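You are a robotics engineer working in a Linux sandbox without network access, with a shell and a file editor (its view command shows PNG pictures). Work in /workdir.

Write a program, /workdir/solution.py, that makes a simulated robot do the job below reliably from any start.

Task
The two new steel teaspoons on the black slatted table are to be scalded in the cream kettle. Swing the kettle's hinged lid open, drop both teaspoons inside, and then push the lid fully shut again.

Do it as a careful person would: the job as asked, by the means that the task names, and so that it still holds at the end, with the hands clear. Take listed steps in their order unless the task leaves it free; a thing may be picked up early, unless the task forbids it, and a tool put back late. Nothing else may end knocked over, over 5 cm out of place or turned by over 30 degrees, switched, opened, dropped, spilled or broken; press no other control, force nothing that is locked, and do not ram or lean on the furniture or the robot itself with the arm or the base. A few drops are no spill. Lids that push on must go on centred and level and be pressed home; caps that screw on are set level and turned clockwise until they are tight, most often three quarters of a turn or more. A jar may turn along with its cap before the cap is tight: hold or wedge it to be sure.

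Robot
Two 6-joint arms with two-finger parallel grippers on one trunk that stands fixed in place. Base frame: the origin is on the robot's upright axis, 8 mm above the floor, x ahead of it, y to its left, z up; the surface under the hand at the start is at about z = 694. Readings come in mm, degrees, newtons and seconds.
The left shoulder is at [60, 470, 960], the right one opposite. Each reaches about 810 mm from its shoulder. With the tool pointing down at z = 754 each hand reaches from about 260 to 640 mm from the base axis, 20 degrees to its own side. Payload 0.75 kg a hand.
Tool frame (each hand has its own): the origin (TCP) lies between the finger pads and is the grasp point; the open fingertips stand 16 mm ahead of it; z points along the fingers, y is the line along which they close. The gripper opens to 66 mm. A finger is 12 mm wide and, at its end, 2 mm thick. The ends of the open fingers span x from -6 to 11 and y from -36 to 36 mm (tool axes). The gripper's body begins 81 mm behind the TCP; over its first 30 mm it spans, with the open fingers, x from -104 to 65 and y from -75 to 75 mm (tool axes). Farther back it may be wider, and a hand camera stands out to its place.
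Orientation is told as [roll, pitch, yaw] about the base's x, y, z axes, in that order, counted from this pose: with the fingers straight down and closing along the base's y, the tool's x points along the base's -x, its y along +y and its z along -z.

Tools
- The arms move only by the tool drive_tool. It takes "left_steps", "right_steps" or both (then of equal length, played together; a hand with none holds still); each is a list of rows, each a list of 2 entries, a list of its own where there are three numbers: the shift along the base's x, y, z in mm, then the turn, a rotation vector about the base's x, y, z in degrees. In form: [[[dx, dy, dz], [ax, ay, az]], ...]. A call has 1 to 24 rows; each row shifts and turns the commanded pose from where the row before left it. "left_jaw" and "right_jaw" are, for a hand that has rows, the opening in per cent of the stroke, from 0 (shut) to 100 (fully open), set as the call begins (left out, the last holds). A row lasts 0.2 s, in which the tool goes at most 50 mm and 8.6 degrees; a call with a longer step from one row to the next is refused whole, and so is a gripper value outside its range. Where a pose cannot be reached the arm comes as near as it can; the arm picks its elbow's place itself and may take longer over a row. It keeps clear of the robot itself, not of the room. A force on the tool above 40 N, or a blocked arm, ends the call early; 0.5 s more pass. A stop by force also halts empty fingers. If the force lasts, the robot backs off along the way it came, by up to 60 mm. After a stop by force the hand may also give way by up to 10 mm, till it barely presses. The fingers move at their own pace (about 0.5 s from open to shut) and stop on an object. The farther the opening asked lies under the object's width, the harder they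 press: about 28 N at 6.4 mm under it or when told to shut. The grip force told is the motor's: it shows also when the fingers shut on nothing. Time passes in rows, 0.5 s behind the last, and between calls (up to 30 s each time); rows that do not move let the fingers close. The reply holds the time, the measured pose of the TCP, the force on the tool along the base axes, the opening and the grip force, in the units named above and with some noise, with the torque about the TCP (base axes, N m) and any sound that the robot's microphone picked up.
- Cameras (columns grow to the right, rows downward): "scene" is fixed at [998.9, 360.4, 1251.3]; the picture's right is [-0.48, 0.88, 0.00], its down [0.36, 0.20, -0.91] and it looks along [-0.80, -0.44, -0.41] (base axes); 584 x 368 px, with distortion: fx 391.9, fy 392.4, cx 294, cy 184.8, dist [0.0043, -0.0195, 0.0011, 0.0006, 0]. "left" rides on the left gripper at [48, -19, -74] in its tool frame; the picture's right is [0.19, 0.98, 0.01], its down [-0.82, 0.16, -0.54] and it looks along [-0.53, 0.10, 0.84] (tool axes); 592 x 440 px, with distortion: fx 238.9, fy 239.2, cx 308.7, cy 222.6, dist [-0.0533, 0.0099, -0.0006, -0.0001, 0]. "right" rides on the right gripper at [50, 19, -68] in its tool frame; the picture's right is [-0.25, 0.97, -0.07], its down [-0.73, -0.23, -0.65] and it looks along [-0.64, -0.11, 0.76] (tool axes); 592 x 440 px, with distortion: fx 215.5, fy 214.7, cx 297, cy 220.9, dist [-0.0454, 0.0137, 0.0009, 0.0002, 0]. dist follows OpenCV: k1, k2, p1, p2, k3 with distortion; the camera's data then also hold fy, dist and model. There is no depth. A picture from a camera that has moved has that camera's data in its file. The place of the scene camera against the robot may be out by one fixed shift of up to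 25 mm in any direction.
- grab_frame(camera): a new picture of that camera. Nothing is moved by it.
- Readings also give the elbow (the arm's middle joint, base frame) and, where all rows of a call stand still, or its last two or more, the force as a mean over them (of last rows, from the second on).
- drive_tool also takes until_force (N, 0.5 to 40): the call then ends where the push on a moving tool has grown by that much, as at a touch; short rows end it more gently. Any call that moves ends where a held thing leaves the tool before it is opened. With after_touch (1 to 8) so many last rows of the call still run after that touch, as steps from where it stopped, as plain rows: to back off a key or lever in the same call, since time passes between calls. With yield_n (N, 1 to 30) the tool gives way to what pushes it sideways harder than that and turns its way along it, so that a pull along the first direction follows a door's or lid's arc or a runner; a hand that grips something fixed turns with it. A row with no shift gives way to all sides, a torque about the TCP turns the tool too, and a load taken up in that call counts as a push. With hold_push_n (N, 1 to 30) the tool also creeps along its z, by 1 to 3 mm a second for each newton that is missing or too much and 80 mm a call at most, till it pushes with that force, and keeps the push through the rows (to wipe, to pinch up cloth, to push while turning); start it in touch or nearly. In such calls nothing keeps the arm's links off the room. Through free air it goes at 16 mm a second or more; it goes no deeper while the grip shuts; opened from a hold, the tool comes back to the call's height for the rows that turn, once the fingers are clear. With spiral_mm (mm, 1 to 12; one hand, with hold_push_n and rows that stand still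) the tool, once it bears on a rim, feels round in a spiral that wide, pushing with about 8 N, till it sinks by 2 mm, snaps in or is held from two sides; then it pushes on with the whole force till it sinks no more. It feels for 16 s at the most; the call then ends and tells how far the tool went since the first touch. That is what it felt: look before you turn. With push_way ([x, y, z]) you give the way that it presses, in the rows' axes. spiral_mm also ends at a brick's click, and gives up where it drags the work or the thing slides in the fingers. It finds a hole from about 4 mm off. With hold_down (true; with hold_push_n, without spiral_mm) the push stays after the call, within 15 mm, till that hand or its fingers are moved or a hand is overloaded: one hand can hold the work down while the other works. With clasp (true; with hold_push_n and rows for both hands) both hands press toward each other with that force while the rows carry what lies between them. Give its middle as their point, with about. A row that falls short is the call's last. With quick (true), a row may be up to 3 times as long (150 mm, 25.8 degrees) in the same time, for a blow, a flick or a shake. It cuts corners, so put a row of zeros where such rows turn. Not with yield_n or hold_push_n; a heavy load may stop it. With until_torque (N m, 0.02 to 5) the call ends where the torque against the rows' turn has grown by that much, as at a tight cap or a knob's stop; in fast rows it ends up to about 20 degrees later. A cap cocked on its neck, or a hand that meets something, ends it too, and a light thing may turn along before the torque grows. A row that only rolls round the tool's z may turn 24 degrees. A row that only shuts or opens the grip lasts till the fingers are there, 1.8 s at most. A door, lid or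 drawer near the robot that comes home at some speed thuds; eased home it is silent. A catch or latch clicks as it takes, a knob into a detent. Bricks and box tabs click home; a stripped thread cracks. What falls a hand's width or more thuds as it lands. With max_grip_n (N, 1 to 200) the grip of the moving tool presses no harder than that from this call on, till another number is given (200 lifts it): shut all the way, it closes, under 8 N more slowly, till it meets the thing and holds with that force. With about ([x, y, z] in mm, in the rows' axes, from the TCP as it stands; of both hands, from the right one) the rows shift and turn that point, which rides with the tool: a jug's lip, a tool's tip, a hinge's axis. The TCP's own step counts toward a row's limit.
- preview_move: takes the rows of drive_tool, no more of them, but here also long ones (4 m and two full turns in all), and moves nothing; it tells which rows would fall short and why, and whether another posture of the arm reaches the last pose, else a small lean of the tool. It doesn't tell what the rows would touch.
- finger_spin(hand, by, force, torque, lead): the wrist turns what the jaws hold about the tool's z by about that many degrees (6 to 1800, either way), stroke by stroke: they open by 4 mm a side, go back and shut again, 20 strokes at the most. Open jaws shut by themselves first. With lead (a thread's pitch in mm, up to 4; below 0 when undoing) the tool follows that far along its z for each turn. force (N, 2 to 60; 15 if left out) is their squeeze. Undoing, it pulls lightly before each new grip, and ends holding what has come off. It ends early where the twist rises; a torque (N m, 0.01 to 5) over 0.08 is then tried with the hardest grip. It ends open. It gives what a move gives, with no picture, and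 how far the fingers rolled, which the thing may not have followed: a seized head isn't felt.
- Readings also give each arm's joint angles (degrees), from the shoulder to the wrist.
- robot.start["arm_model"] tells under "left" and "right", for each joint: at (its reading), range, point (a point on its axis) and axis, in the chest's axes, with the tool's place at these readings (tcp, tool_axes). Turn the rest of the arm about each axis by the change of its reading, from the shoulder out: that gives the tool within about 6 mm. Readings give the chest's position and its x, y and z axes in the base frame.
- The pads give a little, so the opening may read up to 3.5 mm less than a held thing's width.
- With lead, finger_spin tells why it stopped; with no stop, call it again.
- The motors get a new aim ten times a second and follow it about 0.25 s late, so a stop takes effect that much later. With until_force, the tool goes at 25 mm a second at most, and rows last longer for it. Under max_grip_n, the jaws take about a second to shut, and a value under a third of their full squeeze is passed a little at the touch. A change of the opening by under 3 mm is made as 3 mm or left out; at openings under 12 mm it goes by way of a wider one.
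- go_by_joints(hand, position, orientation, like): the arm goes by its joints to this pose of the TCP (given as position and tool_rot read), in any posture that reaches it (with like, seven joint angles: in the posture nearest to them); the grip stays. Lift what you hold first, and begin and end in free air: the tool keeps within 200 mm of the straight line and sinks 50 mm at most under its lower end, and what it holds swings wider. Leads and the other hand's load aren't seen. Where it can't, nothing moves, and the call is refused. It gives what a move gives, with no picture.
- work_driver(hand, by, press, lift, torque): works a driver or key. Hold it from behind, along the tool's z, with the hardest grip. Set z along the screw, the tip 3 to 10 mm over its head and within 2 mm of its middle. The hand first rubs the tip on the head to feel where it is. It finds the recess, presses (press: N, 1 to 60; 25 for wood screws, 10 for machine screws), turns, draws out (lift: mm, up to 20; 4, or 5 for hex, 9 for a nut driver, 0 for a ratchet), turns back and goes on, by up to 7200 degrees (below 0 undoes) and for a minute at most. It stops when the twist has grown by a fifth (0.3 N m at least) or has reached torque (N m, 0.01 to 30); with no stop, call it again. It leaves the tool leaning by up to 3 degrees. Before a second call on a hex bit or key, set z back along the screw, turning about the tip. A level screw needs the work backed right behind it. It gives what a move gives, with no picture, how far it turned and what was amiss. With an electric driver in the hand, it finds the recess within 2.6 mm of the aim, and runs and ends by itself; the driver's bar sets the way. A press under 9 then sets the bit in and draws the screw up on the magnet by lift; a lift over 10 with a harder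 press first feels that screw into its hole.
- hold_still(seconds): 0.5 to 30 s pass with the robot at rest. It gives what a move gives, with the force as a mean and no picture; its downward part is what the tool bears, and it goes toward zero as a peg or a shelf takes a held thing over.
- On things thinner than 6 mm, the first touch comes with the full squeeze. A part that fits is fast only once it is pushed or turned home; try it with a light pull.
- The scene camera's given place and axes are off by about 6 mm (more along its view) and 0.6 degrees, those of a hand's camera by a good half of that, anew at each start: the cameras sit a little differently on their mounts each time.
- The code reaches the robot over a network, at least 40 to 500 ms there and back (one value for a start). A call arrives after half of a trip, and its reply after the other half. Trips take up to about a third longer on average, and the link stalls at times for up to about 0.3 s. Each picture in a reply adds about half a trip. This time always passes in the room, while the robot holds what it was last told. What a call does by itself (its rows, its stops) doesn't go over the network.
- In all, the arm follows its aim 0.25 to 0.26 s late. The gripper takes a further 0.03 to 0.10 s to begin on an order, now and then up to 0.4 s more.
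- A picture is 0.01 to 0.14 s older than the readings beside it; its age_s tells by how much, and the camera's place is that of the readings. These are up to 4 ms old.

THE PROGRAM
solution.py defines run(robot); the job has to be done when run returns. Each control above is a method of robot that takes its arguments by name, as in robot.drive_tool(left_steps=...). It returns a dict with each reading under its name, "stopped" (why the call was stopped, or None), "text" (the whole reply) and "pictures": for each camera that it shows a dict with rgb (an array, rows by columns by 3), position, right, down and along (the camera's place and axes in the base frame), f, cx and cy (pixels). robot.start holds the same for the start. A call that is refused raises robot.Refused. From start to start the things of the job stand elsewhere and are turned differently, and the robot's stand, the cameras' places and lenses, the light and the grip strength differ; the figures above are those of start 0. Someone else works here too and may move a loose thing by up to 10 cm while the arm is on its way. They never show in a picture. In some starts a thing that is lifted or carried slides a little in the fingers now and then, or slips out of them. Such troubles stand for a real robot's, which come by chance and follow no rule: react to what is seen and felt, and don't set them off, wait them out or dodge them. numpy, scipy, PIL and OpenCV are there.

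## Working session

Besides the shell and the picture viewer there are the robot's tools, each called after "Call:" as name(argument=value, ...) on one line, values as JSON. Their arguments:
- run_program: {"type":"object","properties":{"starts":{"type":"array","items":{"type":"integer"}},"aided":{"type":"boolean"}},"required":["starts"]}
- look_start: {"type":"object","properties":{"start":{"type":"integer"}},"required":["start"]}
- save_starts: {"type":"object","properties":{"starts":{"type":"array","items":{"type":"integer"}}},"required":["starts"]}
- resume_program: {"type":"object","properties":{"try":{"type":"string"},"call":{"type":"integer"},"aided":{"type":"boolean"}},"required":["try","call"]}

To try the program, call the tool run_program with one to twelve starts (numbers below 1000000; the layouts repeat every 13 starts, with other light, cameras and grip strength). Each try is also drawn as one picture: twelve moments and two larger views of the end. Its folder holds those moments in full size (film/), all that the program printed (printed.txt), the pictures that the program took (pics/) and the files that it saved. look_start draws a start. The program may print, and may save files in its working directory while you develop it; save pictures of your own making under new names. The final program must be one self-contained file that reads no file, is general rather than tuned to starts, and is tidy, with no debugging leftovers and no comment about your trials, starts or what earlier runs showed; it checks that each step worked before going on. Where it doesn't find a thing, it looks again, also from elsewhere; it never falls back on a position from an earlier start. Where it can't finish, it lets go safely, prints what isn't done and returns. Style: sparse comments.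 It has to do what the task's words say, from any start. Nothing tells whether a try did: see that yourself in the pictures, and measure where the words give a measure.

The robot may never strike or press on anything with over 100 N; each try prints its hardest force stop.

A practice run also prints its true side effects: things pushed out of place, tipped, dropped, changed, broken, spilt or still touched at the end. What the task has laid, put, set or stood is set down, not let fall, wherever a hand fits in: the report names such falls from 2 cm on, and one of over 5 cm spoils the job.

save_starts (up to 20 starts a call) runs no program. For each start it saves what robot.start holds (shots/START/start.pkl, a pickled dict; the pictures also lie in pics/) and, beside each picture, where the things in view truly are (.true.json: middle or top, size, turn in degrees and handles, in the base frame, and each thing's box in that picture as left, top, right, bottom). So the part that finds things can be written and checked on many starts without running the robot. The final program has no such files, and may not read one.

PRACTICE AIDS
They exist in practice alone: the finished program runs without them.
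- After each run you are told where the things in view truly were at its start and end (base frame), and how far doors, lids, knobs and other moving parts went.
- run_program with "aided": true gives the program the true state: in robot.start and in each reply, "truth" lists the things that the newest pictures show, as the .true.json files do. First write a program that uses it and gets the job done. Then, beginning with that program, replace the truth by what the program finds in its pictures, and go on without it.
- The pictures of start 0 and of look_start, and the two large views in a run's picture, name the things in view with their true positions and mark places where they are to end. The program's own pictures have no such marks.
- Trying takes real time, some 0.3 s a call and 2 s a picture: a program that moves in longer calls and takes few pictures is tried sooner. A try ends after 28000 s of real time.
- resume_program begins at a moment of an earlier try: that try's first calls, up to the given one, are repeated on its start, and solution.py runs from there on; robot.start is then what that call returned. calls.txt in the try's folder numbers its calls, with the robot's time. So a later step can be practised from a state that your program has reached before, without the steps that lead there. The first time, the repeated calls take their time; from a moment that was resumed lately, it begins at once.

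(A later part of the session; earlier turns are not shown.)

```bash
cd /workdir; cat src/a_geom.py src/b_view.py src/e_arm.py
```

```text
"""Open the kettle's lid, drop both teaspoons inside and push the lid shut.

Lengths are mm, angles degrees. Things are placed by x and y of the base frame
and by their height above the table top.
"""
from copy import copy
from itertools import product

import cv2
import numpy as np
from scipy.optimize import least_squares
from scipy.spatial import cKDTree
from scipy.spatial.transform import Rotation

UP = np.array([0.0, 0.0, 1.0])
STILL = [[0.0, 0.0, 0.0], [0.0, 0.0, 0.0]]


class Trouble(Exception):
    pass


# Geometry

def unit(v):
    v = np.asarray(v, float)
    return v / np.linalg.norm(v, axis=-1, keepdims=True)


def length(v):
    return np.linalg.norm(v, axis=-1)


def turn(vector):
    return Rotation.from_rotvec(vector, degrees=True).as_matrix()


def about(axis, angle):
    """Turns about x, y or z by any array of angles."""
    cross = np.cross(np.eye(3), np.eye(3)["xyz".index(axis)])
    a = np.radians(angle)[..., None, None]
    return np.eye(3) + np.sin(a) * cross + (1 - np.cos(a)) * (cross @ cross)


def inverse(R):
    return np.swapaxes(R, -1, -2)


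def turn_of(matrix):
    return Rotation.from_matrix(matrix).as_rotvec(degrees=True)


def heading(angle):
    a = np.radians(angle)
    return np.stack([np.cos(a), np.sin(a), 0 * a], -1)


def bearing(v):
    return np.degrees(np.arctan2(v[..., 1], v[..., 0]))


def wrap(angle):
    return (angle + 180) % 360 - 180


def pointing(yaw, lean=0.0, side=0.0):
    """Tool axes with the camera facing yaw and the fingers leaning that way from straight down."""
    return about("z", yaw) @ about("x", side) @ about("y", 180 - lean)


def from_segment(points, a, b):
    along = np.subtract(b, a)
    share = np.clip((points - a) @ along / (along @ along), 0, 1)
    return length(points - a - share[..., None] * along)


def grid(*axes):
    return np.stack(np.meshgrid(*axes, indexing="ij"), -1).reshape(-1, len(axes)).astype(float)


def span(half, step):
    n = int(round(half / step))
    return np.arange(-n, n + 1) * float(step)


def segments(lines):
    return np.vstack([line[:-1] for line in lines]), np.vstack([line[1:] for line in lines])


def placed(points, places):
    """A thing's points for each row of x, y, yaw and, optionally, height."""
    places = np.atleast_2d(places)
    origins = np.column_stack([places[:, :2], places[:, 3:4].sum(1)])
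    return origins[:, None] + np.atleast_2d(points) @ about("z", -places[:, 2])


def best_first(scored):
    return sorted(scored, key=lambda item: -item[0])


def climb(score, x, step, halvings=4):
    """Maximise a score that takes a batch of parameter rows."""
    moves = grid(*[[0, -1, 1]] * len(x)) * step
    for _ in range(40):
        scores = score(x + moves)
        best = scores.argmax()
        x = x + moves[best]
        if best == 0:
            moves, halvings = moves / 2, halvings - 1
            if not halvings:
                break
    return x, float(scores[best])


def in_batches(score, rows):
    return np.concatenate([score(rows[i:i + 2000]) for i in range(0, len(rows), 2000)])


# Cameras

SLAT_PITCH, SLAT_GAP = 57.0, 7.0
# Outline of a finger as its hand's camera sees it: tool axes, y from the inner face.
FINGER = np.array([[13.3, 12.9, -9.6], [8.4, 1.2, 15.9], [8.4, 0.2, 15.9], [-1.4, 0.0, 15.3], [-19.9, 5.2, -34.6]])


def sample(image, uv):
    return cv2.remap(image, uv.astype(np.float32), None, cv2.INTER_LINEAR)


def blurred(image, sigma):
    return cv2.GaussianBlur(image, (0, 0), sigma)


def edge_field(image, clear):
    """Edge directions as doubled angles, with faint and strong edges weighted alike."""
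    smooth = blurred(image, 0.8)
    gx, gy = cv2.Scharr(smooth, -1, 1, 0) / 32, cv2.Scharr(smooth, -1, 0, 1) / 32
    energy = gx * gx + gy * gy
    peak = cv2.dilate(energy, cv2.getStructuringElement(cv2.MORPH_ELLIPSE, (5, 5)))
    weight = clear / (peak + 4 * np.median(energy[clear > 0]) + 2e-5)
    return np.dstack([gx * gx - gy * gy, 2 * gx * gy]) * weight[..., None]


class View:
    def __init__(self, picture):
        self.rgb = np.asarray(picture["rgb"], np.float32)
        self.log = np.log(self.rgb.mean(2) + 15)
        self.p = np.array(picture["position"], float)
        axes = np.column_stack([picture["right"], picture["down"], picture["along"]])
        self.R = Rotation.from_matrix(axes).as_matrix()
        self.K = np.array([[picture["f"], 0, picture["cx"]],
                           [0, picture.get("fy", picture["f"]), picture["cy"]], [0, 0, 1.0]])
        self.dist = np.array(picture.get("dist", np.zeros(5)), float)
        self.clear = np.zeros(self.log.shape, np.float32)
        self.clear[2:-2, 2:-2] = 1
        self.fields = {}
        rows, cols = self.log.shape
        corners = self.rays([[0, 0], [cols, 0], [0, rows], [cols, rows]]) @ self.R
        self.widest = np.max(1 / corners[:, 2] ** 2 - 1)

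    def project(self, points):
        q = (points - self.p) @ self.R
        depth = np.maximum(q[..., 2], 1.0)
        x, y = q[..., 0] / depth, q[..., 1] / depth
        k1, k2, p1, p2, k3 = self.dist
        r2 = x * x + y * y
        inside = np.minimum(r2, min(self.widest, 4.5))
        gain = 1 + inside * (k1 + inside * (k2 + inside * k3))
        fade = inside / (r2 + 1e-12)
        u = x * gain + fade * (2 * p1 * x * y + p2 * (r2 + 2 * x * x))
        v = y * gain + fade * (2 * p2 * x * y + p1 * (r2 + 2 * y * y))
        return np.stack([self.K[0, 0] * u + self.K[0, 2], self.K[1, 1] * v + self.K[1, 2]], -1)

    def rays(self, uv):
        uv = np.asarray(uv, float).reshape(-1, 1, 2)
        flat = cv2.undistortPointsIter(uv, self.K, self.dist, None, None, (3, 30, 1e-6)).reshape(-1, 2)
        return unit(np.column_stack([flat, np.ones(len(flat))]) @ self.R.T)

    def edges(self, blur):
        if blur not in self.fields:
            self.fields[blur] = blurred(np.dstack([edge_field(self.log, self.clear), self.clear]), blur)
        return self.fields[blur]

    def blur_for(self, size, point):
        """The blur in pixels that spans size mm at that point."""
        return float(np.clip(np.round(2 * size * self.K[0, 0] / max((point - self.p) @ self.R[:, 2], 50)) / 2, 1, 6))

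    def support(self, starts, ends, blur, chance=0.0):
        """How much better than chance each short line in space lies along an edge of the picture; 0 where it is hidden."""
        a, b = self.project(starts), self.project(ends)
        du, dv = np.moveaxis(b - a, -1, 0)
        field = sample(self.edges(blur), (a + b) / 2)
        along = (field[..., 0] * (dv * dv - du * du) - 2 * field[..., 1] * du * dv) / (du * du + dv * dv + 1e-9)
        return along - chance * field[..., 2]

    def in_tool(self, p, R):
        """This camera in tool axes, with a margin round what it cannot see."""
        eye = copy(self)
        eye.p, eye.R, eye.clear = (self.p - p) @ R, R.T @ self.R, cv2.erode(self.clear, np.ones((31, 31)))
        return eye

    def finger_shift(self, p, R, opening):
        """How far the fingers appear from where they are, in tool axes: the camera mount's error."""
        lines = [np.linspace(FINGER[i], FINGER[i + 1], n)[1:-1] + [0, opening / 2, 0]
                 for i, n in ((0, 23), (2, 13), (3, 33))]
        lines += [line * [1, -1, 1] for line in lines]
        starts, ends = segments(lines)

        def score(shifts, blur=0.6):
            return self.support(p + (starts + shifts[:, None]) @ R.T, p + (ends + shifts[:, None]) @ R.T, blur).mean(1)

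        shifts = grid(span(12, 1.5), span(12, 1.5), span(17.5, 2.5)) @ self.R.T @ R
        rough = in_batches(lambda rows: score(rows, 2.5), shifts)
        return max((climb(score, shifts[i], 0.5) for i in np.argsort(-rough)[:8]), key=lambda fit: fit[1])

    def hide_fingers(self, p, R, opening):
        rows, cols = self.log.shape
        outline = np.vstack([[24, 45, -34], FINGER + [1, -1, 1], [-28, 6, -58]]) + [0, opening / 2, 0]
        for side in (1, -1):
            uv = self.project(p + outline * [1, side, 1] @ R.T)
            far = cols / 2 + side * cols
            uv = np.vstack([uv, [uv[-1, 0], 2 * rows], [far, 2 * rows], [far, uv[0, 1]]])
            cv2.fillPoly(self.clear, [np.round(uv).astype(np.int32)], 0)
        self.fields.clear()

    def hide_balls(self, middles, radii, nearer_than):
        depths = (middles - self.p) @ self.R[:, 2]
        for uv, radius, depth in zip(self.project(middles), radii, depths):
            if radius < depth < (nearer_than - self.p) @ self.R[:, 2]:
                cv2.circle(self.clear, (int(uv[0]), int(uv[1])), int(self.K[0, 0] * radius / depth) + 2, 0, -1)
        self.fields.clear()

    def sees(self, points):
        """Whether points are in the picture and not behind the fingers."""
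        return sample(self.clear, self.project(points)) > 0.99

    def slat_edges(self):
        """End rays and pixel lengths of the straight edges along the slats, and their common direction."""
        image = np.clip((self.log - np.log(15)) * 105, 0, 255).astype(np.uint8)
        found = cv2.createLineSegmentDetector(cv2.LSD_REFINE_STD, 0.8, 0.6, 1.5).detect(image)[0]
        if found is None:
            return None
        found = found.reshape(-1, 2, 2)
        a, b = self.rays(found[:, 0]), self.rays(found[:, 1])
        size = length(found[:, 0] - found[:, 1])
        keep = (size > 9) & (np.maximum(a[:, 2], b[:, 2]) < -0.12) & (sample(self.clear, found.mean(1)[None])[0] > 0.5)
        a, b, size = a[keep], b[keep], size[keep]

        def misfit(directions):
            normals = unit(np.cross(a + b, directions[:, None]))
            return (normals * a).sum(2) / length(a - b) * size

        def votes(angles):
            off = misfit(heading(angles[:, 0]) + np.radians(angles[:, 1:]) * UP) / (0.3 + 0.006 * size)
            return (np.minimum(size, 80) * np.exp(-off ** 2)).sum(1)

        angles = grid(span(25, 0.5), span(10, 0.5))
        (yaw, rise), _ = climb(votes, angles[in_batches(votes, angles).argmax()], 0.25, 3)
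        along = unit(heading(yaw) + np.radians(rise) * UP)
        keep = np.abs(misfit(along[None])[0]) < 0.6 + 0.004 * size
        return (a[keep], b[keep], size[keep], along) if keep.sum() >= 12 else None

    def fit_slats(self, height, doubt):
        """The table's axes and the camera's height, from the evenly spaced slats."""
        found = self.slat_edges()
        if found is None:
            return None
        a, b, size, along = found
        across = unit(np.cross(UP, along))
        axes = np.column_stack([along, across, np.cross(along, across)])
        fan = np.arctan2((a + b) @ axes[:, 1], -(a + b) @ axes[:, 2])
        weight = size * (np.abs(fan) < 1.2)
        tries = grid(span(9, 0.25), height + span(doubt, 0.5))
        offsets = tries[:, 1:] * np.tan(fan - np.radians(tries[:, :1]))
        rhythm = (weight * np.exp(2j * np.pi * offsets / SLAT_PITCH)).sum(1) / (weight.sum() + 1e-9)
        best = (np.abs(rhythm) - 0.02 * ((tries[:, 1] - height) / doubt) ** 2 - 0.0003 * tries[:, 0] ** 2).argmax()
        if abs(rhythm[best]) < 0.5:
            return None
        axes = axes @ turn([tries[best, 0], 0, 0])
        rays, weight = np.vstack([a, b]) @ axes, np.sqrt(np.tile(np.minimum(weight, 80), 2) / 20)

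        def residuals(v):
            r = rays @ turn(v[:3])
            off = (v[3] * r[:, 1] / -r[:, 2] - v[4] + SLAT_PITCH / 2) % SLAT_PITCH - SLAT_PITCH / 2
            pixel = v[3] * np.hypot(r[:, 1], r[:, 2]) / r[:, 2] ** 2 / self.K[0, 0]
            error = (np.abs(off) - np.hypot(SLAT_GAP / 2, v[5] * pixel)) / np.hypot(0.6 * pixel, 0.4)
            return np.r_[weight * np.sign(error) * np.sqrt(np.log1p(error ** 2)), 3 * (v[5] - 1)]

        phase = np.angle(rhythm[best]) / (2 * np.pi) * SLAT_PITCH
        v = least_squares(residuals, [0, 0, 0, tries[best, 1], phase, 1], x_scale=[0.2, 0.2, 0.2, 1, 1, 0.3], max_nfev=40).x
        return axes @ turn(v[:3]), v[3]

    def level(self, pivot, table_z, doubt, slat_yaw=None):
        """Refer this camera to the table top, turning it about pivot. Returns whether the slats were seen."""
        fit = self.fit_slats(self.p[2] - table_z, doubt)
        if fit is None:
            return False
        axes, height = fit
        self.slat_yaw = bearing(axes[:, 0]) if slat_yaw is None else slat_yaw
        self.correct(pivot, turn(self.slat_yaw * UP) @ axes.T, 0.0)
        self.table_z, self.p[2] = self.p[2] - height, height
        return True

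    def correct(self, pivot, skew, table_z):
        self.skew, self.table_z = skew, table_z
        self.p, self.R = pivot + skew @ (self.p - pivot) - table_z * UP, skew @ self.R


# Arms

STROKE = 66.0
FINGERTIP = np.array([3.5, 0.0, 16.0])
PLATFORM_FRONT, PLATFORM_TOP, PLATFORM_BOTTOM = 200.0, 840.0, 760.0
CLUTTER_HEIGHT = 50.0
CRANK = 11.23
LIMITS = np.array([[-125, -60, 42, -125, 12, -170], [125, 66, 160, 125, 122, 170]])
DETOURS = grid([0, -25, 25], [0, -8, -16, -30, -48], [0, 12, 30], [0], [0, 25], [0])
# How far a joint's aim has to lead it before friction lets it move.
SLACK = np.array([0.2, 0.75, 0.5, 0.0, 0.15, 0.0])
# Degrees that a joint gives per N m.
GIVE = np.array([0.5, 0.33, 0.2, 1.0, 0.5, 1.0])
# Balls (x, y, z, radius in tool axes) that enclose one finger and the rest of the hand.
FINGER_BALLS = np.array([[3.5, 2, 11, 5], [2, 5, -2, 9], [1, 8, -17, 14], [0, 13, -36, 21], [0, 16, -62, 27]])
HAND_BALLS = np.array([[0, 48, -92, 27], [0, -48, -92, 27], [0, 0, -105, 36], [0, 0, -150, 38], [0, 0, -195, 38],
                       [-50, 0, -105, 26], [-82, 0, -102, 29], [45, 0, -86, 28]])


class Arm:
    def __init__(self, rig, name, table_z):
        self.rig, self.name = rig, name
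        model = rig.robot.start["arm_model"][name]
        points = np.array(model["point"])
        self.shoulder = points[1] + rig.reply["chest position"]
        self.side = np.sign(self.shoulder[1])
        self.upper, self.fore, self.hand = length(np.diff([*points[1::2], model["tcp"]], axis=0))
        self.table_z, self.doubt, self.skew = table_z, 35.0, np.eye(3)
        self.lead, self.strained = np.zeros(6), 0.0
        self.mount_error = self.way_out = self.hold = self.picked_at = None
        self.load = ()

    def read(self, key):
        return np.array(self.rig.reply[f"{self.name}_{key}"], float)

    @property
    def p(self):
        return self.read("position") - self.table_z * UP

    @property
    def R(self):
        return self.skew @ Rotation.from_euler("xyz", self.read("tool_rot"), degrees=True).as_matrix() @ pointing(0)

    @property
    def q(self):
        return self.joints(self.p, self.R)

    @property
    def opening(self):
        return float(self.read("gripper_width"))

    @property
    def push(self):
        return float(self.read("wrist_force")[2])

    def joints(self, p, R):
        R = self.skew.T @ R
        wrist = p + self.table_z * UP - self.hand * R[..., 2] - self.shoulder
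        reach = length(wrist)
        bend = np.arccos(np.clip((reach ** 2 - self.upper ** 2 - self.fore ** 2) / (2 * self.upper * self.fore), -1, 1))
        lift = np.arccos(wrist[..., 2] / reach) - np.angle(self.upper + self.fore * np.exp(1j * bend))
        waist, shoulder, elbow = bearing(wrist), np.degrees(lift) - CRANK, np.degrees(bend) + CRANK
        W = inverse(about("z", waist) @ about("y", shoulder + elbow)) @ R
        pitch = np.degrees(np.arccos(np.clip(W[..., 2, 2], -1, 1)))
        return np.stack([waist, shoulder, elbow, bearing(W[..., 2]), pitch, bearing(W[..., 2, :] * [-1, 1, 1])], -1)

    def links(self, q):
        """Elbow, wrist, TCP and tool axes at these joint angles."""
        waist = about("z", q[..., 0])
        fore = waist @ about("y", q[..., 1] + q[..., 2])
        R = fore @ about("z", q[..., 3]) @ about("y", q[..., 4]) @ about("z", q[..., 5])
        elbow = self.shoulder - self.table_z * UP + self.upper * (waist @ about("y", q[..., 1] + CRANK))[..., 2]
        wrist = elbow + self.fore * fore[..., 2]
        return elbow, wrist, wrist + self.hand * R[..., 2], self.skew @ R

    def ease(self, p, R):
        """Degrees to the nearest joint limit; negative where the pose is out of reach."""
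        q = self.joints(p, R)
        return np.minimum(q - LIMITS[0], LIMITS[1] - q).min(-1)

    def balls(self, q, opening=None, load=()):
        """Middles and radii of balls round the forearm and hand, and the fingers if their opening is given."""
        elbow, wrist, p, R = self.links(q)
        parts = [HAND_BALLS, np.reshape(load, (-1, 4))]
        if opening is not None:
            parts += [(FINGER_BALLS + [0, opening / 2, 0, 0]) * [1, side, 1, 1] for side in (1, -1)]
        parts = np.vstack(parts)
        fore = wrist[..., None, :] + np.linspace(0.2, 0.8, 4)[:, None] * (elbow - wrist)[..., None, :]
        return np.concatenate([fore, p[..., None, :] + parts[:, :3] @ inverse(R)], -2), np.r_[[38] * 4, parts[:, 3]]

    def bulk(self):
        return self.balls(self.q, self.opening)

    def clearance(self, q, obstacle, opening=None, load=()):
        middles, radii = self.balls(q, opening, load)
        z = middles[..., 2] + self.table_z
        platform = np.hypot(np.maximum(middles[..., 0] - PLATFORM_FRONT, 0), z - np.clip(z, PLATFORM_BOTTOM, PLATFORM_TOP))
        return (np.minimum(obstacle(middles), platform) - radii).min(-1)

    def call(self, rows, **options):
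        self.rig.reply = self.rig.listen(self.rig.robot.drive_tool(**{f"{self.name}_steps": rows}, **options))
        if self.rig.reply["stopped"]:
            self.lead, self.strained = np.zeros(6), 0.0
            raise Trouble(self.rig.reply["stopped"].split(";")[0])

    def grip(self, opening, force=200):
        self.call([STILL] * 4, max_grip_n=force, **{f"{self.name}_jaw": 100 * opening / STROKE})

    def open_to(self, opening):
        if abs(self.opening - opening) > 4:
            self.grip(opening)

    def divided(self, path, pace):
        """Joint waypoints at most pace mm and 7 degrees of the tool apart."""
        points = [path[0]]
        for a, b in zip(path, path[1:]):
            p, R = self.links(np.linspace(a, b, 9))[2:]
            steps = 8 * max(length(np.diff(p, axis=0)).max() / pace, length(turn_of(R[1:] @ inverse(R[:-1]))).max() / 7)
            points += list(np.linspace(a, b, int(steps) + 2)[1:])
        return np.array(points)

    def drive(self, path, pace):
        path = self.divided([self.q, *path], pace)
        leads = [self.lead]
        for step in np.diff(path, axis=0):
            leads.append(np.clip(leads[-1] + 4 * step, -SLACK, SLACK))
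        p, R = self.links(path + leads)[2:]
        rows = []
        for shift, spin in zip(np.diff(p, axis=0), turn_of(R[1:] @ inverse(R[:-1])) @ self.skew):
            n = int(max(length(shift) / 48, length(spin) / 8.4)) + 1
            rows += [[(shift / n).tolist(), (spin / n).tolist()]] * n
        rows.append(STILL)
        self.lead = np.zeros(6)
        for i in range(0, len(rows), 24):
            self.call(rows[i:i + 24])
        self.lead = np.clip(leads[-1] + path[-1] - self.q, -SLACK, SLACK)

    def line(self, p, R=None, pace=20.0):
        R = self.R if R is None else R
        shares = np.linspace(0, 1, int(length(p - self.p) / 18) + 2)[1:, None]
        self.drive(self.joints(self.p + shares * (p - self.p), turn(shares * turn_of(R @ self.R.T)) @ self.R), pace)

    def settle(self, p, R, within=1.5, pace=20.0):
        for _ in range(5):
            if length(p - self.p) < within and length(turn_of(R @ self.R.T)) < within + 0.5:
                break
            self.line(p, R, pace)

    def strain(self, force):
        """Pull upward by about that many newtons more, or press down if negative."""
        levers = np.degrees(self.links(self.q + np.eye(6))[2] - self.p)[:, 2] / 1000
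        p, R = self.links(self.q + force * levers * GIVE)[2:]
        self.call([[((p - self.p) / 2).tolist(), (turn_of(R @ self.R.T) / 2).tolist()]] * 2 + [STILL] * 2)
        self.lead = np.sign(force * levers) * SLACK
        self.strained += force

    def relax(self):
        while abs(self.strained) > 1:
            self.strain(-np.clip(self.strained, -12, 12))

    def press(self, force, done=lambda: False):
        """Bear down till it is done or the force reads that much. Returns whether something took the push."""
        lowest = self.p[2] - 20
        for _ in range(18):
            self.strain(-3.0)
            if done() or self.push > force:
                return True
            if self.p[2] < lowest:
                break
        return False

    def travel(self, p, R, pace=36.0):
        """Go to a pose through free air, raising, drawing in and swinging the arm as far as the way needs it."""
        def obstacle(points):
            return np.minimum(self.rig.from_things(points, self), points[..., 2] - CLUTTER_HEIGHT)

        def room(*path):
            return self.clearance(self.divided(path, 15), obstacle, self.opening, self.load).min()

        start, end = self.q, self.joints(p, R)
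        detours = DETOURS[np.argsort(length(DETOURS))]
        for wanted in min(25, room(start) - 2, room(end) - 2) - np.array([0, 10, 25]):
            if room(start, end) >= wanted:
                return self.drive([end], pace)
            outs, ins = ([via for via in np.clip(q + detours, *LIMITS) if room(q, via) >= wanted] for q in (start, end))
            for vias in sorted(product(outs, ins), key=lambda vias: length(vias[0] - start) + length(vias[1] - end))[:1500]:
                if room(*vias) >= wanted:
                    return self.drive([*vias, end], pace)
        raise Trouble(f"no free way for the {self.name} arm")
```

```bash
cd /workdir; cat src/f_plan.py src/g_rig.py
```

```text
# Choosing poses

KNOB_IN_TOOL = np.array([3.5, 0.0, 5.0])
HANDLE_IN_TOOL = np.array([3.5, 0.0, 3.0])
HANDLE = np.array([84.0, 0.0, 178.0])
SPOUT = np.array([-66.0, 0.0, 196.0])
KNOB_OPENING, HANDLE_OPENING, SPOON_OPENING = 45.0, 52.0, 28.0
SPOON_IN_SIGHT = np.array([-30.0, 0.0, 95.0])
SPOON_GRIP = -15.0
HOLDING_BACK = 55.0
KNOB_REACH = 750.0
RELAY_COST = 2.5
TABLE_FRONT = 280.0


def shortfall(value, wanted):
    """A cost that starts below the wanted margin and forbids a negative one."""
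    return np.where(value < 0, np.inf, (np.maximum(wanted - value, 0) / wanted) ** 2)


def from_balls(points, middles, radii):
    return (length(points[..., None, :] - middles) - radii).min(-1)


def pose_cost(arm, p, R, obstacle, opening=None, load=()):
    cost = shortfall(arm.ease(p, R), 15)
    ok = np.isfinite(cost)
    cost[ok] += shortfall(arm.clearance(arm.joints(p[ok], R[ok]), obstacle, opening, load) - 5, 20)
    return cost


def knob_pose(kettle, hold, angle, back=0.0):
    """The tool on the knob. A hold is its turn on the knob and its lean against the shut and the open lid."""
    twist, lean_shut, lean_open = np.transpose(hold)
    R = kettle.lid_axes(angle) @ pointing(twist, lean_shut + (lean_open - lean_shut) * angle / LID_OPEN)
    return kettle.on_lid(KNOB, angle) - R @ (KNOB_IN_TOOL + back * UP), R


def knob_holds(arm, kettle):
    """Costs and holds for swinging the lid, best first. A stretched arm has too little feel for it."""
    leans = span(70, 10)
    holds = grid(np.arange(-180, 180, 15), span(60, 10), leans)
    cost = np.sin(np.radians(holds[:, 0])) ** 2 * (0.2 + np.abs(holds[:, 2] - holds[:, 1]) / 150)
    cost += 0.6 * (holds[:, 1] / 60) ** 2 + 0.8 * (holds[:, 2] / 70) ** 4
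    q = np.array([arm.joints(*knob_pose(kettle, holds, angle)) for angle in np.linspace(0, LID_OPEN + 3, 7)])
    cost += shortfall(60 - np.abs(np.diff(q, axis=0)).max((0, 2)), 30) + 2 * shortfall(q[0, :, 2] - 48, 24)
    for angle, back in ((0, 0), (0, 50), (25, 0), (55, 0), (LID_OPEN, 0), (LID_OPEN, 45)):
        ok = np.isfinite(cost)
        cost[ok] += pose_cost(arm, *knob_pose(kettle, holds[ok], angle, back), kettle.with_lid(angle).distance)
    best = cost.reshape(-1, len(leans)).argmin(1) + np.arange(0, len(cost), len(leans))
    best = best[np.argsort(cost[best])]
    return cost[best], holds[best]


def spout_pose(kettle, R, back=0.0):
    """The tool with its tips on the spout, R being in the kettle's axes."""
    return kettle.p + kettle.R @ SPOUT - kettle.R @ R @ FINGERTIP + back * UP, kettle.R @ R


def handle_pose(kettle, R, back=0.0):
    return kettle.p + kettle.R @ HANDLE - kettle.R @ R @ (HANDLE_IN_TOOL + back * UP), kettle.R @ R


def slant_cost(R):
    """Fingers down and camera up is best."""
    return 0.3 * (1 + R[:, 2, 2]) + 0.1 * (1 - R[:, 2, 0]) ** 2


def spout_ways(arm, kettle):
    yaw, lean, spin = grid(span(90, 10), np.arange(20, 61, 10), [0, 90, 180, 270]).T
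    ways = pointing(yaw, lean) @ about("z", spin)
    cost = sum(pose_cost(arm, *spout_pose(kettle, ways, back), kettle.distance) for back in (0, HOLDING_BACK))
    off_lid = arm.clearance(arm.joints(*spout_pose(kettle, ways, -6)), lambda points: kettle.from_lid(points, 8), 0)
    return cost + slant_cost(ways) + shortfall(off_lid - 6, 10), ways


def plan_opening(arms, kettle, limit=np.inf):
    """Which arm swings the lid and how, and how the other one holds the spout down; None if that costs over limit."""
    plan = None
    for holder, puller in (arms, arms[::-1]):
        if length((kettle.p - puller.shoulder)[:2]) > KNOB_REACH:
            continue
        cost, ways = spout_ways(holder, kettle)
        if cost.min() >= limit:
            continue
        q = np.stack([holder.joints(*spout_pose(kettle, ways, back)) for back in (0, HOLDING_BACK)], 1)
        for hold_cost, hold in zip(*knob_holds(puller, kettle)):
            ok = np.flatnonzero(hold_cost + cost < limit)
            if not len(ok):
                break
            sweep = [puller.joints(*knob_pose(kettle, hold, angle, back)) for angle, back in ((0, 0), (20, 0), (0, 50))]
            middles, radii = puller.balls(np.array(sweep), KNOB_OPENING)
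            room = holder.clearance(q[ok], lambda points: from_balls(points, np.vstack(middles), np.tile(radii, 3)), 0)
            total = hold_cost + cost[ok] + shortfall(room.min(1) - 5, 30)
            if total.min() < limit:
                limit, plan = total.min(), (puller, hold, holder, ways[ok[total.argmin()]])
    return plan


def plan_slide(arms, kettle, goal):
    """The arm and its way of pinching the handle to slide the kettle to goal, or None."""
    roll, flip, lean = grid(span(50, 10), [0, 180], span(50, 10)).T
    ways, options = about("x", roll) @ pointing(flip, lean), []
    poses = [handle_pose(kettle.toward(goal, share), ways) for share in np.linspace(0, 1, 11)]
    poses += [handle_pose(end, ways, HOLDING_BACK) for end in (kettle, goal)]
    for arm in arms:
        cost = slant_cost(ways) + pose_cost(arm, *poses[0], kettle.distance)
        cost += np.max([pose_cost(arm, *pose, lambda points: points[..., 2]) for pose in poses], 0)
        options.append((-cost.min(), arm, ways[cost.argmin()]))
    merit, arm, way = best_first(options)[0]
    return (arm, way) if np.isfinite(merit) else None


def handier_place(arms, kettle, obstacles):
    """The nearest free place at which both arms can open the kettle and, if possible, the far one can fill it; or None."""
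    far, fallback = max(arms, key=lambda arm: length(arm.shoulder - kettle.p)), None
    moves = grid(np.arange(10, 261, 25), span(40, 20), span(140, 20))
    for distance, veer, spin in moves[np.argsort(length(moves / [50, 70, 40]))]:
        goal = Kettle(*(kettle.p + distance * heading(bearing(far.shoulder - kettle.p) + veer))[:2], kettle.yaw + spin)
        room = [kettle.toward(goal, share).from_body(obstacles).min(initial=20) for share in np.linspace(0, 1, 10)]
        if goal.p[0] < min(kettle.p[0], TABLE_FRONT + 80) or min(room) < room[0] - 1:
            continue
        fills = plan_drop(far, goal.with_lid(LID_OPEN), spoon_balls(np.zeros(4)))[0] < 0.8 * RELAY_COST
        if (fills or not fallback) and plan_opening(arms, goal, 1.0) and plan_slide(arms, kettle, goal):
            if fills:
                return goal
            fallback = goal
    return fallback


def plan_look(arm, target, distance, worth, obstacle):
    """The cost and pose of a look at target; worth rates cameras by their places and a test of what they see."""
    yaw, lean, side, aim = grid(np.arange(-180, 180, 15), np.arange(-30, 81, 10), span(30, 15), [5, 17, 29]).T
    R = pointing(yaw, lean, side)
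    p = target - (R @ (arm.eye.p + distance * about("y", -aim)[..., 2])[..., None])[..., 0]
    cost = pose_cost(arm, p, R, obstacle, STROKE) + (arm.joints(p, R)[:, 5] / 300) ** 2
    p, R, cost = (values[np.isfinite(cost)] for values in (p, R, cost))
    if not len(cost):
        return np.inf, None, None
    cost -= 5 * worth(p + R @ arm.eye.p, lambda points: arm.eye.sees((points - p[:, None]) @ R))
    return cost.min(), p[cost.argmin()], R[cost.argmin()]


def clear_sight(cameras, cells, kettle):
    """How well each camera resolves each spot of the table, from 0 to 1, the kettle hiding some."""
    rays = cameras[:, None] - cells
    hidden = [length((cells + rays * z / rays[..., 2:] - kettle.p)[..., :2]) < 85 for z in (0, 100, 200)]
    return np.minimum(rays[..., 2] * 450 ** 2 / length(rays) ** 3, 1) * ~np.any(hidden, 0)


def spoon_pose(place, hold):
    """The tool on a spoon's handle. A hold is its flip and twist against the spoon, its lean and its sideways tilt."""
    (x, y, yaw), (flip, twist, lean, side) = np.transpose(place), np.transpose(hold)
    R = pointing(yaw + flip + twist, lean, side)
    lift = 2.0 + np.abs(R[..., 2, :2]) @ [5, SPOON_OPENING / 2 - 4]
    return np.stack(np.broadcast_arrays(x, y, lift), -1) + SPOON_GRIP * heading(yaw) - R @ FINGERTIP, R


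def spoon_look_pose(place, hold):
    R = spoon_pose(place, hold)[1]
    return place * [1, 1, 0] - R @ SPOON_IN_SIGHT, R


def spoon_balls(hold):
    """Balls round a held spoon from its handle's end to its bowl, in tool axes."""
    p, R = spoon_pose(np.zeros(3), hold * [1, 0, 1, 1])
    return np.column_stack([(SPOON_BALLS[:, :3] - p) @ R, SPOON_BALLS[:, 3]])


def spoon_cost(arm, place, hold, obstacle):
    p, R = spoon_pose(place, hold)
    cost = pose_cost(arm, p, R, obstacle, SPOON_OPENING) + pose_cost(arm, p, R, lambda points: points[..., 2] - 25)
    return cost + pose_cost(arm, p + 40 * UP, R, obstacle, SPOON_OPENING) + ((hold[..., 1:] / [40, 40, 18]) ** 2).sum(-1)


def spoon_holds(arm, place, obstacle):
    """The cost and the best hold for each way round."""
    best = []
    for flip in (0, 180):
        holds = grid([flip], span(40, 10), span(50, 5), span(20, 5))
        cost = spoon_cost(arm, place, holds, obstacle) + np.minimum(pose_cost(arm, *spoon_look_pose(place, holds), obstacle, STROKE), 3)
        best += [(cost.min(), holds[cost.argmin()])] if np.isfinite(cost.min()) else []
    return best


def plan_drop(arm, kettle, load):
    """The cost, the tool's places above and in the mouth, and its axes, with the spoon hanging steeply."""
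    yaw, lean, spin = grid(bearing(kettle.p - arm.shoulder) + span(90, 15), np.arange(20, 91, 10), np.arange(-180, 180, 15)).T
    R = pointing(yaw, lean) @ about("z", spin)
    slope = np.degrees(np.arcsin(np.abs(R[:, 2] @ unit(load[-1, :3] - load[0, :3]))))
    i, dx, dy, depth = grid(np.flatnonzero(slope > 52), [-24, -12, 0, 12], span(24, 12), [8, 20, 35]).T
    R, slope = R[i.astype(int)], slope[i.astype(int)]
    ends = load[[0, -1], :3] @ inverse(R)
    p = kettle.p + np.stack([dx, dy, RIM + 8 - depth - ends[..., 2].min(1)], 1) @ kettle.R.T - ends.mean(1) * [1, 1, 0]
    above = p + (depth + 25)[:, None] * UP
    spread = length((p[:, None] + ends - kettle.p)[..., :2]).max(1)
    cost = shortfall(50 - spread, 35) + ((90 - slope) / 60) ** 2 + ((35 - depth) / 50) ** 2
    for place in (p, above):
        ok = np.isfinite(cost)
        cost[ok] += pose_cost(arm, place[ok], R[ok], kettle.distance, SPOON_OPENING, load)
    best = cost.argmin()
    return cost[best], above[best], p[best], R[best]


def plan_relay(giver, taker, hold, kettle, obstacles):
    """A free place on the table where one arm can lay its spoon for the other, or None."""
    places = grid(np.arange(TABLE_FRONT + 30, 500, 20), span(200, 20), np.arange(-180, 180, 15))
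    spoon = placed(SPOON_BALLS[:, :3], places)
    room = np.minimum(kettle.distance(spoon) - 20, spoon[..., 0] - TABLE_FRONT + 10)
    if len(obstacles):
        room = np.minimum(room, cKDTree(obstacles).query(spoon)[0])
    cost = shortfall(room.min(1) - 25, 40) + 0.4 * np.cos(np.radians(places[:, 2])) ** 8
    places, cost = places[np.isfinite(cost)], cost[np.isfinite(cost)]
    cost += spoon_cost(giver, places, hold, kettle.distance)
    cost += np.min([spoon_cost(taker, places, other, kettle.distance) for other in grid([0, 180], [0], span(15, 15), [0])], 0)
    return places[cost.argmin()] if np.isfinite(cost).any() else None


# Looking

TABLE_GUESS = 700.0
KETTLE_AREA = [470, -60], [200, 360]
SPOON_AREA = [430, 20], [230, 460]
KETTLE_SEEN, KETTLE_GLIMPSED = 0.09, 0.035
SPOON_SEEN, SPOON_GLIMPSED = 0.7, 0.5
EVERY_WAY = np.arange(-180, 180, 6)
EITHER_LID = LID_DOWN, LID_UP


class Rig:
    """The arms, the cameras and what they have shown."""

    def __init__(self, robot):
        self.robot, self.reply = robot, robot.start
        self.arms = [Arm(self, "left", TABLE_GUESS), Arm(self, "right", TABLE_GUESS)]
        self.scene = self.kettle = self.last_seen = self.home = None
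        self.handled = self.clicked = False
        self.spoons, self.clutter = [], np.zeros((0, 3))

    def other(self, arm):
        return self.arms[arm is self.arms[0]]

    def from_things(self, points, arm):
        room = from_balls(points, *self.other(arm).bulk())
        return room if self.kettle is None else np.minimum(room, self.kettle.distance(points))

    def obstacles(self):
        return np.vstack([self.clutter, *(placed(np.vstack(spoon_outline()), place)[0] for place in self.spoons[:2])])

    def listen(self, reply):
        self.clicked |= "click" in str(reply.get("heard"))
        return reply

    def grab(self, camera):
        return View(self.listen(self.robot.grab_frame(camera=camera))["pictures"][camera])

    def park(self, *arms):
        for arm in arms:
            p = np.array([330, 540 * arm.side, 420])
            if length(arm.p - p) > 40:
                arm.travel(p, pointing(75 * arm.side, 20))

    def calibrate(self):
        for arm in self.arms:
            self.park(arm)
            fits = []
            for lean in (20, 40, 0):
                if fits:
                    arm.line(arm.p, pointing(75 * arm.side, lean))
                view = self.grab(arm.name)
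                fits.append(view.finger_shift(arm.read("position"), arm.R, arm.opening)[::-1])
                if fits[-1][0] > 0.45:
                    break
            arm.mount_error = best_first(fits)[0][1]
            view.p = view.p - arm.R @ arm.mount_error
            view.hide_fingers(arm.read("position"), arm.R, arm.opening)
            arm.eye = view.in_tool(arm.read("position"), arm.R)
        for _ in range(3):
            self.scene = self.grab("scene")
            if self.scene.level(self.scene.p.copy(), TABLE_GUESS + 15, 50):
                return
        raise Trouble("the slatted table is not seen")

    def scene_view(self):
        view = self.grab("scene")
        view.p, view.R = self.scene.p, self.scene.R
        for arm in self.arms if self.kettle else ():
            view.hide_balls(*arm.bulk(), self.kettle.p + 100 * UP)
        return view

    def hand_view(self, arm):
        """A picture referred to the table, which also tells how the hand truly stands."""
        view, p, R = self.grab(arm.name), arm.read("position"), arm.skew.T @ arm.R
        view.p = view.p - R @ arm.mount_error
        view.hide_fingers(p, R, arm.opening)
        trial = copy(view)
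        if trial.level(p, arm.table_z, arm.doubt, self.scene.slat_yaw):
            if length(turn_of(trial.skew)) < 9 and abs(trial.table_z - arm.table_z) < arm.doubt:
                arm.skew, arm.table_z, arm.doubt = trial.skew, trial.table_z, 14.0
        view.correct(p, arm.skew, arm.table_z)
        view.hide_balls(*self.other(arm).bulk(), view.p + 500 * view.R[:, 2])
        return view

    def look_at(self, target, distance, worth, arms=None):
        def obstacle(points):
            return np.minimum(self.kettle.distance(points) - 30, points[..., 2] - 110) if self.kettle else points[..., 2] - 320

        plans = [(*plan_look(arm, target, distance, worth, obstacle), arm) for arm in arms or self.arms]
        cost, p, R, arm = min(plans, key=lambda plan: plan[0])
        if not np.isfinite(cost):
            raise Trouble("there is no place to look from")
        self.park(self.other(arm))
        arm.travel(p, R)
        arm.open_to(STROKE)
        return self.hand_view(arm)

    def look_at_kettle(self, kettle, distance, rise):
        """A hand's view of the kettle's top from that many degrees above, rather from the spout's side."""
        top = kettle.p + RIM * UP
        outline = kettle.p + np.vstack([top_outline(kettle.lid)[0][::6], np.linspace([70, 0, 180], [125, 0, 170], 5)]) @ kettle.R.T

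        def worth(cameras, sees):
            toward = unit(cameras - top)
            return sees(outline).mean(1) - ((np.degrees(np.arcsin(toward[:, 2])) - rise) / 45) ** 2 - 0.15 * toward @ kettle.R[:, 0]

        return self.look_at(top, distance, worth)

    def note_kettle(self, place, lid):
        """Returns how far it stands from where it was last seen. If someone else moved it, its home moves along."""
        now = Kettle(*place[:3], lid)
        before, self.home = self.last_seen or now, self.home or now
        if now.apart(before) > 25 and not self.handled:
            self.home = Kettle(*(self.home.p + now.p - before.p)[:2], self.home.yaw + now.yaw - before.yaw)
        self.kettle = self.last_seen = now
        self.handled &= any(arm.way_out for arm in self.arms)
        return now.apart(before)

    def locate_kettle(self):
        """Find the kettle in the scene, then from above, and bring the scene camera in line with the hand's."""
        self.park(*self.arms)
        score, rough, lid = find_kettle(self.scene_view(), *KETTLE_AREA, EVERY_WAY, EITHER_LID)
        self.kettle = Kettle(*rough[:3], lid) if score > KETTLE_SEEN else None
        for guess in [self.kettle] * bool(self.kettle) + [Kettle(450, y, 0) for y in (-200, -20, 160)]:
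            view = self.look_at_kettle(guess, 280, 65)
            score, place, lid = find_kettle(view, guess.p, [130, 130], EVERY_WAY, EITHER_LID)
            if score > KETTLE_SEEN:
                self.note_kettle(place, lid)
                score, rough, _ = find_kettle(self.scene_view(), place, [44, 44], place[2] + span(6, 6), [[lid]])
                if score > KETTLE_GLIMPSED:
                    self.scene.p = self.scene.p + self.kettle.p - rough[[0, 1, 3]]
                return
        raise Trouble("the kettle is not found")

    def fit_near(self, view, lids):
        return find_kettle(view, self.kettle.p, [12, 12], self.kettle.yaw + span(8, 4), [lids], 1.0)

    def refit_kettle(self, view, lids):
        """The fit near its last place, unless there is a clearly better one farther off."""
        near = self.fit_near(view, lids)
        far = find_kettle(view, self.kettle.p, [128, 128], EVERY_WAY, [lids])
        return far if far[0] > max(near[0] + 0.03, KETTLE_SEEN) else near

    def check_kettle(self):
        """How far the scene camera shows the kettle to have moved."""
        score, place, lid = self.refit_kettle(self.scene_view(), [self.kettle.lid])
        return self.note_kettle(place, lid) if score > KETTLE_GLIMPSED else 0.0

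    def aim_at_kettle(self, arm):
        """Place the kettle as this hand sees it, which takes out the hand's own error."""
        score, place, lid = self.fit_near(self.hand_view(arm), EITHER_LID[self.kettle.open])
        if score > KETTLE_GLIMPSED:
            self.kettle = Kettle(*place[:3], lid)
            arm.table_z += place[3]

    def check_lid(self):
        """See whether the lid stands open: with the arms out of the way and, in doubt, from close by."""
        self.park(*self.arms)
        view, margin = self.scene_view(), 0.0
        for rise in (45, 30, None):
            down, up = (self.refit_kettle(view, lids) for lids in EITHER_LID)
            margin += up[0] - down[0]
            score, place, lid = up if margin > 0 else down
            if score < KETTLE_SEEN:
                self.locate_kettle()
                break
            self.note_kettle(place, lid)
            if abs(margin) > 0.035 or rise is None:
                break
            view = self.look_at_kettle(self.kettle, 280, rise)
        return self.kettle.open

    def survey(self, wanted):
        """Look over the table till that many teaspoons have shown clearly, and list the likely ones."""
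        def sightings(view):
            self.kettle.hide_in(view)
            return [(score, place) for score, place in find_spoons(view, *SPOON_AREA) if score > SPOON_GLIMPSED and place[0] < 630]

        self.park(*self.arms)
        seen, self.clutter = [sightings(self.scene_view())], np.zeros((0, 3))
        cells = grid(np.arange(260, 630, 30), span(450, 30), [0])
        need = 1 / (1 + (length(cells - ([400, 0, 0] if wanted else self.kettle.p)) / 300) ** 4)
        for score, place in seen[0]:
            need += 20 * (score - SPOON_GLIMPSED) * (length(cells[:, :2] - place[:2]) < 90)
        need *= length(cells - self.kettle.p) > 85
        for _ in range(6):
            target = cells[(np.exp(-(length(cells - cells[:, None]) / 170) ** 2) @ need).argmax()]
            view = self.look_at(target, 380, lambda cameras, sees: sees(cells) * clear_sight(cameras, cells, self.kettle) @ need / need.sum())
            seen.append(sightings(view))
            need *= 1 - 0.8 * (view.sees(cells[None]) * clear_sight(view.p[None], cells, self.kettle))[0]
            self.clutter = np.vstack([self.clutter, pale_things(view, *SPOON_AREA)])
            ranked = agreed(seen[::-1])
            if sum(weight > 0.33 for weight, _ in ranked) >= wanted:
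                break
        self.spoons = [place for weight, place in ranked if weight > (0.12 if wanted else 0.25)]
```

```bash
cd /workdir; cat src/h_job.py
```

```text
# The job

EMPTY = 1.2


class Job(Rig):
    def __init__(self, robot):
        super().__init__(robot)
        self.inside = self.misses = 0

    def attempt(self, step, tries):
        for left in reversed(range(tries)):
            try:
                return step()
            except (Trouble, self.robot.Refused) as trouble:
                if not left:
                    raise
                print(f"Trying again: {trouble}")
                self.stand_back()

    def let_go(self, arm):
        """Ease off, open the fingers and leave by the way they came."""
        if arm.way_out is not None:
            (way, opening), arm.way_out = arm.way_out, None
            arm.relax()
            arm.open_to(opening)
            arm.line(arm.p + arm.R @ way)

    def stand_back(self):
        for arm in self.arms:
            if arm.hold is not None and arm.opening < EMPTY:
                # A spoon that slipped over the mouth may be inside; the last search of the table settles it.
                self.inside += length((arm.p - self.kettle.p)[:2]) < 100
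                arm.hold, arm.load, self.spoons = None, (), []
        for move in (self.let_go, self.park, self.park):
            for arm in sorted(self.arms, key=lambda arm: -arm.p[2]):
                try:
                    move(arm)
                except (Trouble, self.robot.Refused) as trouble:
                    print(f"While standing back: {trouble}")

    def reach_for(self, arm, pose, opening, back):
        """Bring the fingers to pose(0) on the kettle by way of pose(back), looking as they near it."""
        p, R = pose(back)
        arm.travel(p, R)
        arm.open_to(opening)
        arm.way_out = (p - pose(0)[0]) @ R, opening
        for distance, within in ((back / 2, 3.0), (0, 1.5)):
            if self.check_kettle() > 18:
                raise Trouble("the kettle has moved")
            self.aim_at_kettle(arm)
            self.handled |= not distance
            arm.settle(*pose(distance), within)

    def reach_knob(self, arm, hold):
        self.reach_for(arm, lambda back: knob_pose(self.kettle, hold, self.kettle.lid, back), KNOB_OPENING, 45)

    def pinch(self, arm, what):
        arm.grip(0)
        if not 17 < arm.opening < 30:
            raise Trouble(f"the fingers missed the {what}")

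    def slide_kettle(self, goal):
        plan = plan_slide(self.arms, self.kettle, goal)
        if plan is None:
            raise Trouble("the kettle's handle is out of reach")
        arm, way = plan
        self.park(self.other(arm))
        self.reach_for(arm, lambda back: handle_pose(self.kettle, way, back), HANDLE_OPENING, HOLDING_BACK)
        self.pinch(arm, "handle")
        poses = [handle_pose(self.kettle.toward(goal, share), way) for share in np.linspace(0.1, 1, 10)]
        self.kettle = self.kettle.toward(goal, 1)
        arm.drive([arm.joints(p + 3 * UP, R) for p, R in poses], 5)
        self.let_go(arm)
        self.check_lid()

    def unlatch(self, puller, holder):
        """Pull harder little by little, holding the kettle down the firmer, till the lid comes up."""
        height = puller.p[2]
        for _ in range(24):
            puller.strain(2)
            if puller.p[2] > height + 5:
                puller.strained = 0.0
                return
            if puller.push < -30:
                break
            if holder.push < min(4 - puller.push, 25):
                holder.strain(-3.0)
        raise Trouble("the lid's catch did not give")

    def swing(self, arm, hold, start, end):
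        """A light pinch lets the knob turn in the fingers, and a slightly low arc keeps the kettle on the table."""
        arm.grip(0, 8)
        angles = np.linspace(start, end, int(abs(end - start) / 6) + 2)[1:]
        for stretch in np.array_split(angles, len(angles) // 5 + 1):
            poses = [knob_pose(self.kettle, hold, angle) for angle in stretch]
            arm.drive([arm.joints(p - 3 * UP, R) for p, R in poses], 5)
            self.kettle = self.kettle.with_lid(stretch[-1])
            if arm.opening < 8:
                raise Trouble("the knob slipped out of the fingers")

    def open_lid(self):
        if self.check_lid():
            return
        for limit in (1.4, 2.0, 2.0):
            plan = plan_opening(self.arms, self.kettle, limit)
            goal = None if plan else handier_place(self.arms, self.kettle, self.obstacles())
            if goal is None:
                break
            self.slide_kettle(goal)
        plan = plan or plan_opening(self.arms, self.kettle)
        if plan is None:
            raise Trouble("the two arms cannot both reach the kettle")
        puller, hold, holder, way = plan
        self.park(puller)
        self.reach_for(holder, lambda back: spout_pose(self.kettle, way, back), 0, HOLDING_BACK)
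        if not holder.press(16):
            raise Trouble("the kettle is not held down")
        self.reach_knob(puller, hold)
        self.pinch(puller, "knob")
        self.unlatch(puller, holder)
        self.swing(puller, hold, 5, 18)
        self.let_go(holder)
        self.park(holder)
        self.swing(puller, hold, 18, LID_OPEN + 2)
        self.let_go(puller)
        if not self.check_lid():
            raise Trouble("the lid did not stay open")
        self.clicked = False

    def choose_hold(self, place):
        options = []
        for arm in self.arms:
            for cost, hold in spoon_holds(arm, place, self.kettle.distance):
                options.append((-cost - min(plan_drop(arm, self.kettle, spoon_balls(hold))[0], RELAY_COST), arm, hold))
        if not options:
            raise Trouble("a teaspoon lies out of reach")
        return best_first(options)[0][1:]

    def eye_spoon(self, place):
        """Look closely till the spoon is where the hand expects it. Returns the arm, its hold and the place."""
        for _ in range(4):
            arm, hold = self.choose_hold(place)
            p, R = spoon_look_pose(place, hold)
            if np.isfinite(pose_cost(arm, p[None], R[None], self.kettle.distance, STROKE)[0]):
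                self.park(self.other(arm))
                arm.open_to(STROKE)
                arm.travel(p, R)
                view = self.hand_view(arm)
            else:
                spoon = placed(SPOON_BALLS[:, :3], place)[0]
                view = self.look_at(place * [1, 1, 0], 240, lambda cameras, sees: sees(spoon).mean(1) * clear_sight(cameras, spoon, self.kettle).mean(1), [arm])
            self.kettle.hide_in(view)
            found = [(score - length(seen[:2] - place[:2]) / 500, seen) for score, seen in find_spoons(view, place, [170, 170])
                     if score > (SPOON_GLIMPSED if same_spoon(seen, place) and self.inside < 2 else SPOON_SEEN)]
            if not found:
                return None
            expected, place = place, best_first(found)[0][1]
            if same_spoon(place, expected) and np.isfinite(spoon_cost(arm, place, hold[None], self.kettle.distance)[0]):
                return arm, hold, place
        return None

    def pick(self, arm, hold, place):
        p, R = spoon_pose(place, hold)
        arm.open_to(SPOON_OPENING)
        arm.travel(p + 40 * UP, R)
        arm.way_out = 70 * R[2], SPOON_OPENING
        arm.settle(p + 18 * UP, R, 2.5)
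        arm.settle(p, R, 2.0, 8)
        if self.misses % 2:
            arm.line(p - 5 * UP, R, 3)
        arm.grip(0)
        if not EMPTY < arm.opening < 12:
            self.misses += 1
            raise Trouble("the fingers missed the teaspoon")
        arm.way_out, arm.hold, arm.load, arm.picked_at = None, hold, spoon_balls(hold), place
        arm.line(p + 70 * UP, R, 12)

    def check_grip(self, arm):
        if arm.opening < EMPTY:
            raise Trouble("the teaspoon slipped out of the fingers")

    def release(self, arm, way_out):
        self.check_grip(arm)
        arm.grip(SPOON_OPENING)
        arm.hold, arm.load, arm.way_out = None, (), (way_out @ arm.R, SPOON_OPENING)

    def lay_down(self, arm, place):
        p, R = spoon_pose(place, arm.hold * [1, 0, 1, 1])
        arm.travel(p + 70 * UP, R)
        arm.settle(p + 15 * UP, R, 3)
        arm.settle(p, R, 2, 6)
        self.release(arm, 70 * UP)
        self.spoons.insert(0, place)
        self.let_go(arm)

    def deliver(self, arm):
        self.check_grip(arm)
        cost, above, p, R = plan_drop(arm, self.kettle, arm.load)
        if cost > RELAY_COST and cost > plan_drop(self.other(arm), self.kettle, arm.load)[0]:
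            place = plan_relay(arm, self.other(arm), arm.hold, self.kettle, self.obstacles())
            if place is not None:
                return self.lay_down(arm, place)
        if not np.isfinite(cost):
            raise Trouble("the kettle's mouth is out of reach")
        arm.travel(above, R, 28)
        if self.check_kettle() > 12:
            return None
        arm.settle(above, R, 3)
        arm.settle(p, R, 3, 10)
        self.release(arm, above - p)
        self.inside += 1
        return self.let_go(arm)

    def load_spoons(self):
        for _ in range(20):
            carrier = next((arm for arm in self.arms if arm.hold is not None), None)
            if carrier:
                self.deliver(carrier)
            elif not self.check_lid():
                self.open_lid()
            else:
                if not self.spoons or self.inside >= 2:
                    self.survey(max(2 - self.inside, 0))
                    fresh = True
                else:
                    self.spoons, fresh = self.spoons[:2 - self.inside], False
                target = None
                while self.spoons and not target:
                    target = self.eye_spoon(self.spoons.pop(0))
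                if target:
                    self.pick(*target)
                elif fresh and self.inside >= 2:
                    return
                elif fresh:
                    raise Trouble("a teaspoon is not found")
        raise Trouble("the teaspoons do not get into the kettle")

    def shut_lid(self):
        self.check_lid()
        merit, arm, hold = best_first([(-costs[0], arm, holds[0]) for arm in self.arms for costs, holds in [knob_holds(arm, self.kettle)]])[0]
        if not np.isfinite(merit):
            raise Trouble("the lid is out of reach")
        self.park(self.other(arm))
        self.reach_knob(arm, hold)
        if self.kettle.open:
            self.pinch(arm, "knob")
            self.swing(arm, hold, self.kettle.lid, 4)
            arm.grip(KNOB_OPENING)
        arm.line(*knob_pose(self.kettle, hold, 0), 6)
        arm.press(26, lambda: self.clicked)
        self.let_go(arm)
        if self.check_lid() or not self.clicked:
            raise Trouble("the lid has not clicked home")

    def put_kettle_back(self):
        for _ in range(3):
            if self.kettle.apart(self.home) < 25:
                return
            self.slide_kettle(self.home)
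        raise Trouble("the kettle is not back in its place")

    def tidy_up(self):
        for arm in self.arms:
            if arm.hold is not None:
                self.lay_down(arm, arm.picked_at)
        if self.home:
            self.check_lid()
            self.put_kettle_back()


def run(robot):
    job = Job(robot)
    work = [("check the cameras", job.calibrate, 2), ("find the kettle", job.locate_kettle, 2),
            ("find the teaspoons", lambda: job.survey(2), 2), ("open the lid", job.open_lid, 7),
            ("drop both teaspoons in", job.load_spoons, 8), ("push the lid shut", job.shut_lid, 5)]
    for steps in (work, [("leave things in their places", job.tidy_up, 4)]):
        try:
            while steps:
                job.attempt(*steps[0][1:])
                print(f"Done: {steps.pop(0)[0]}.")
        except (Trouble, robot.Refused) as trouble:
            print(f"Giving up: {trouble}. Not done: {', '.join(step[0] for step in steps)}.")
        job.stand_back()
```

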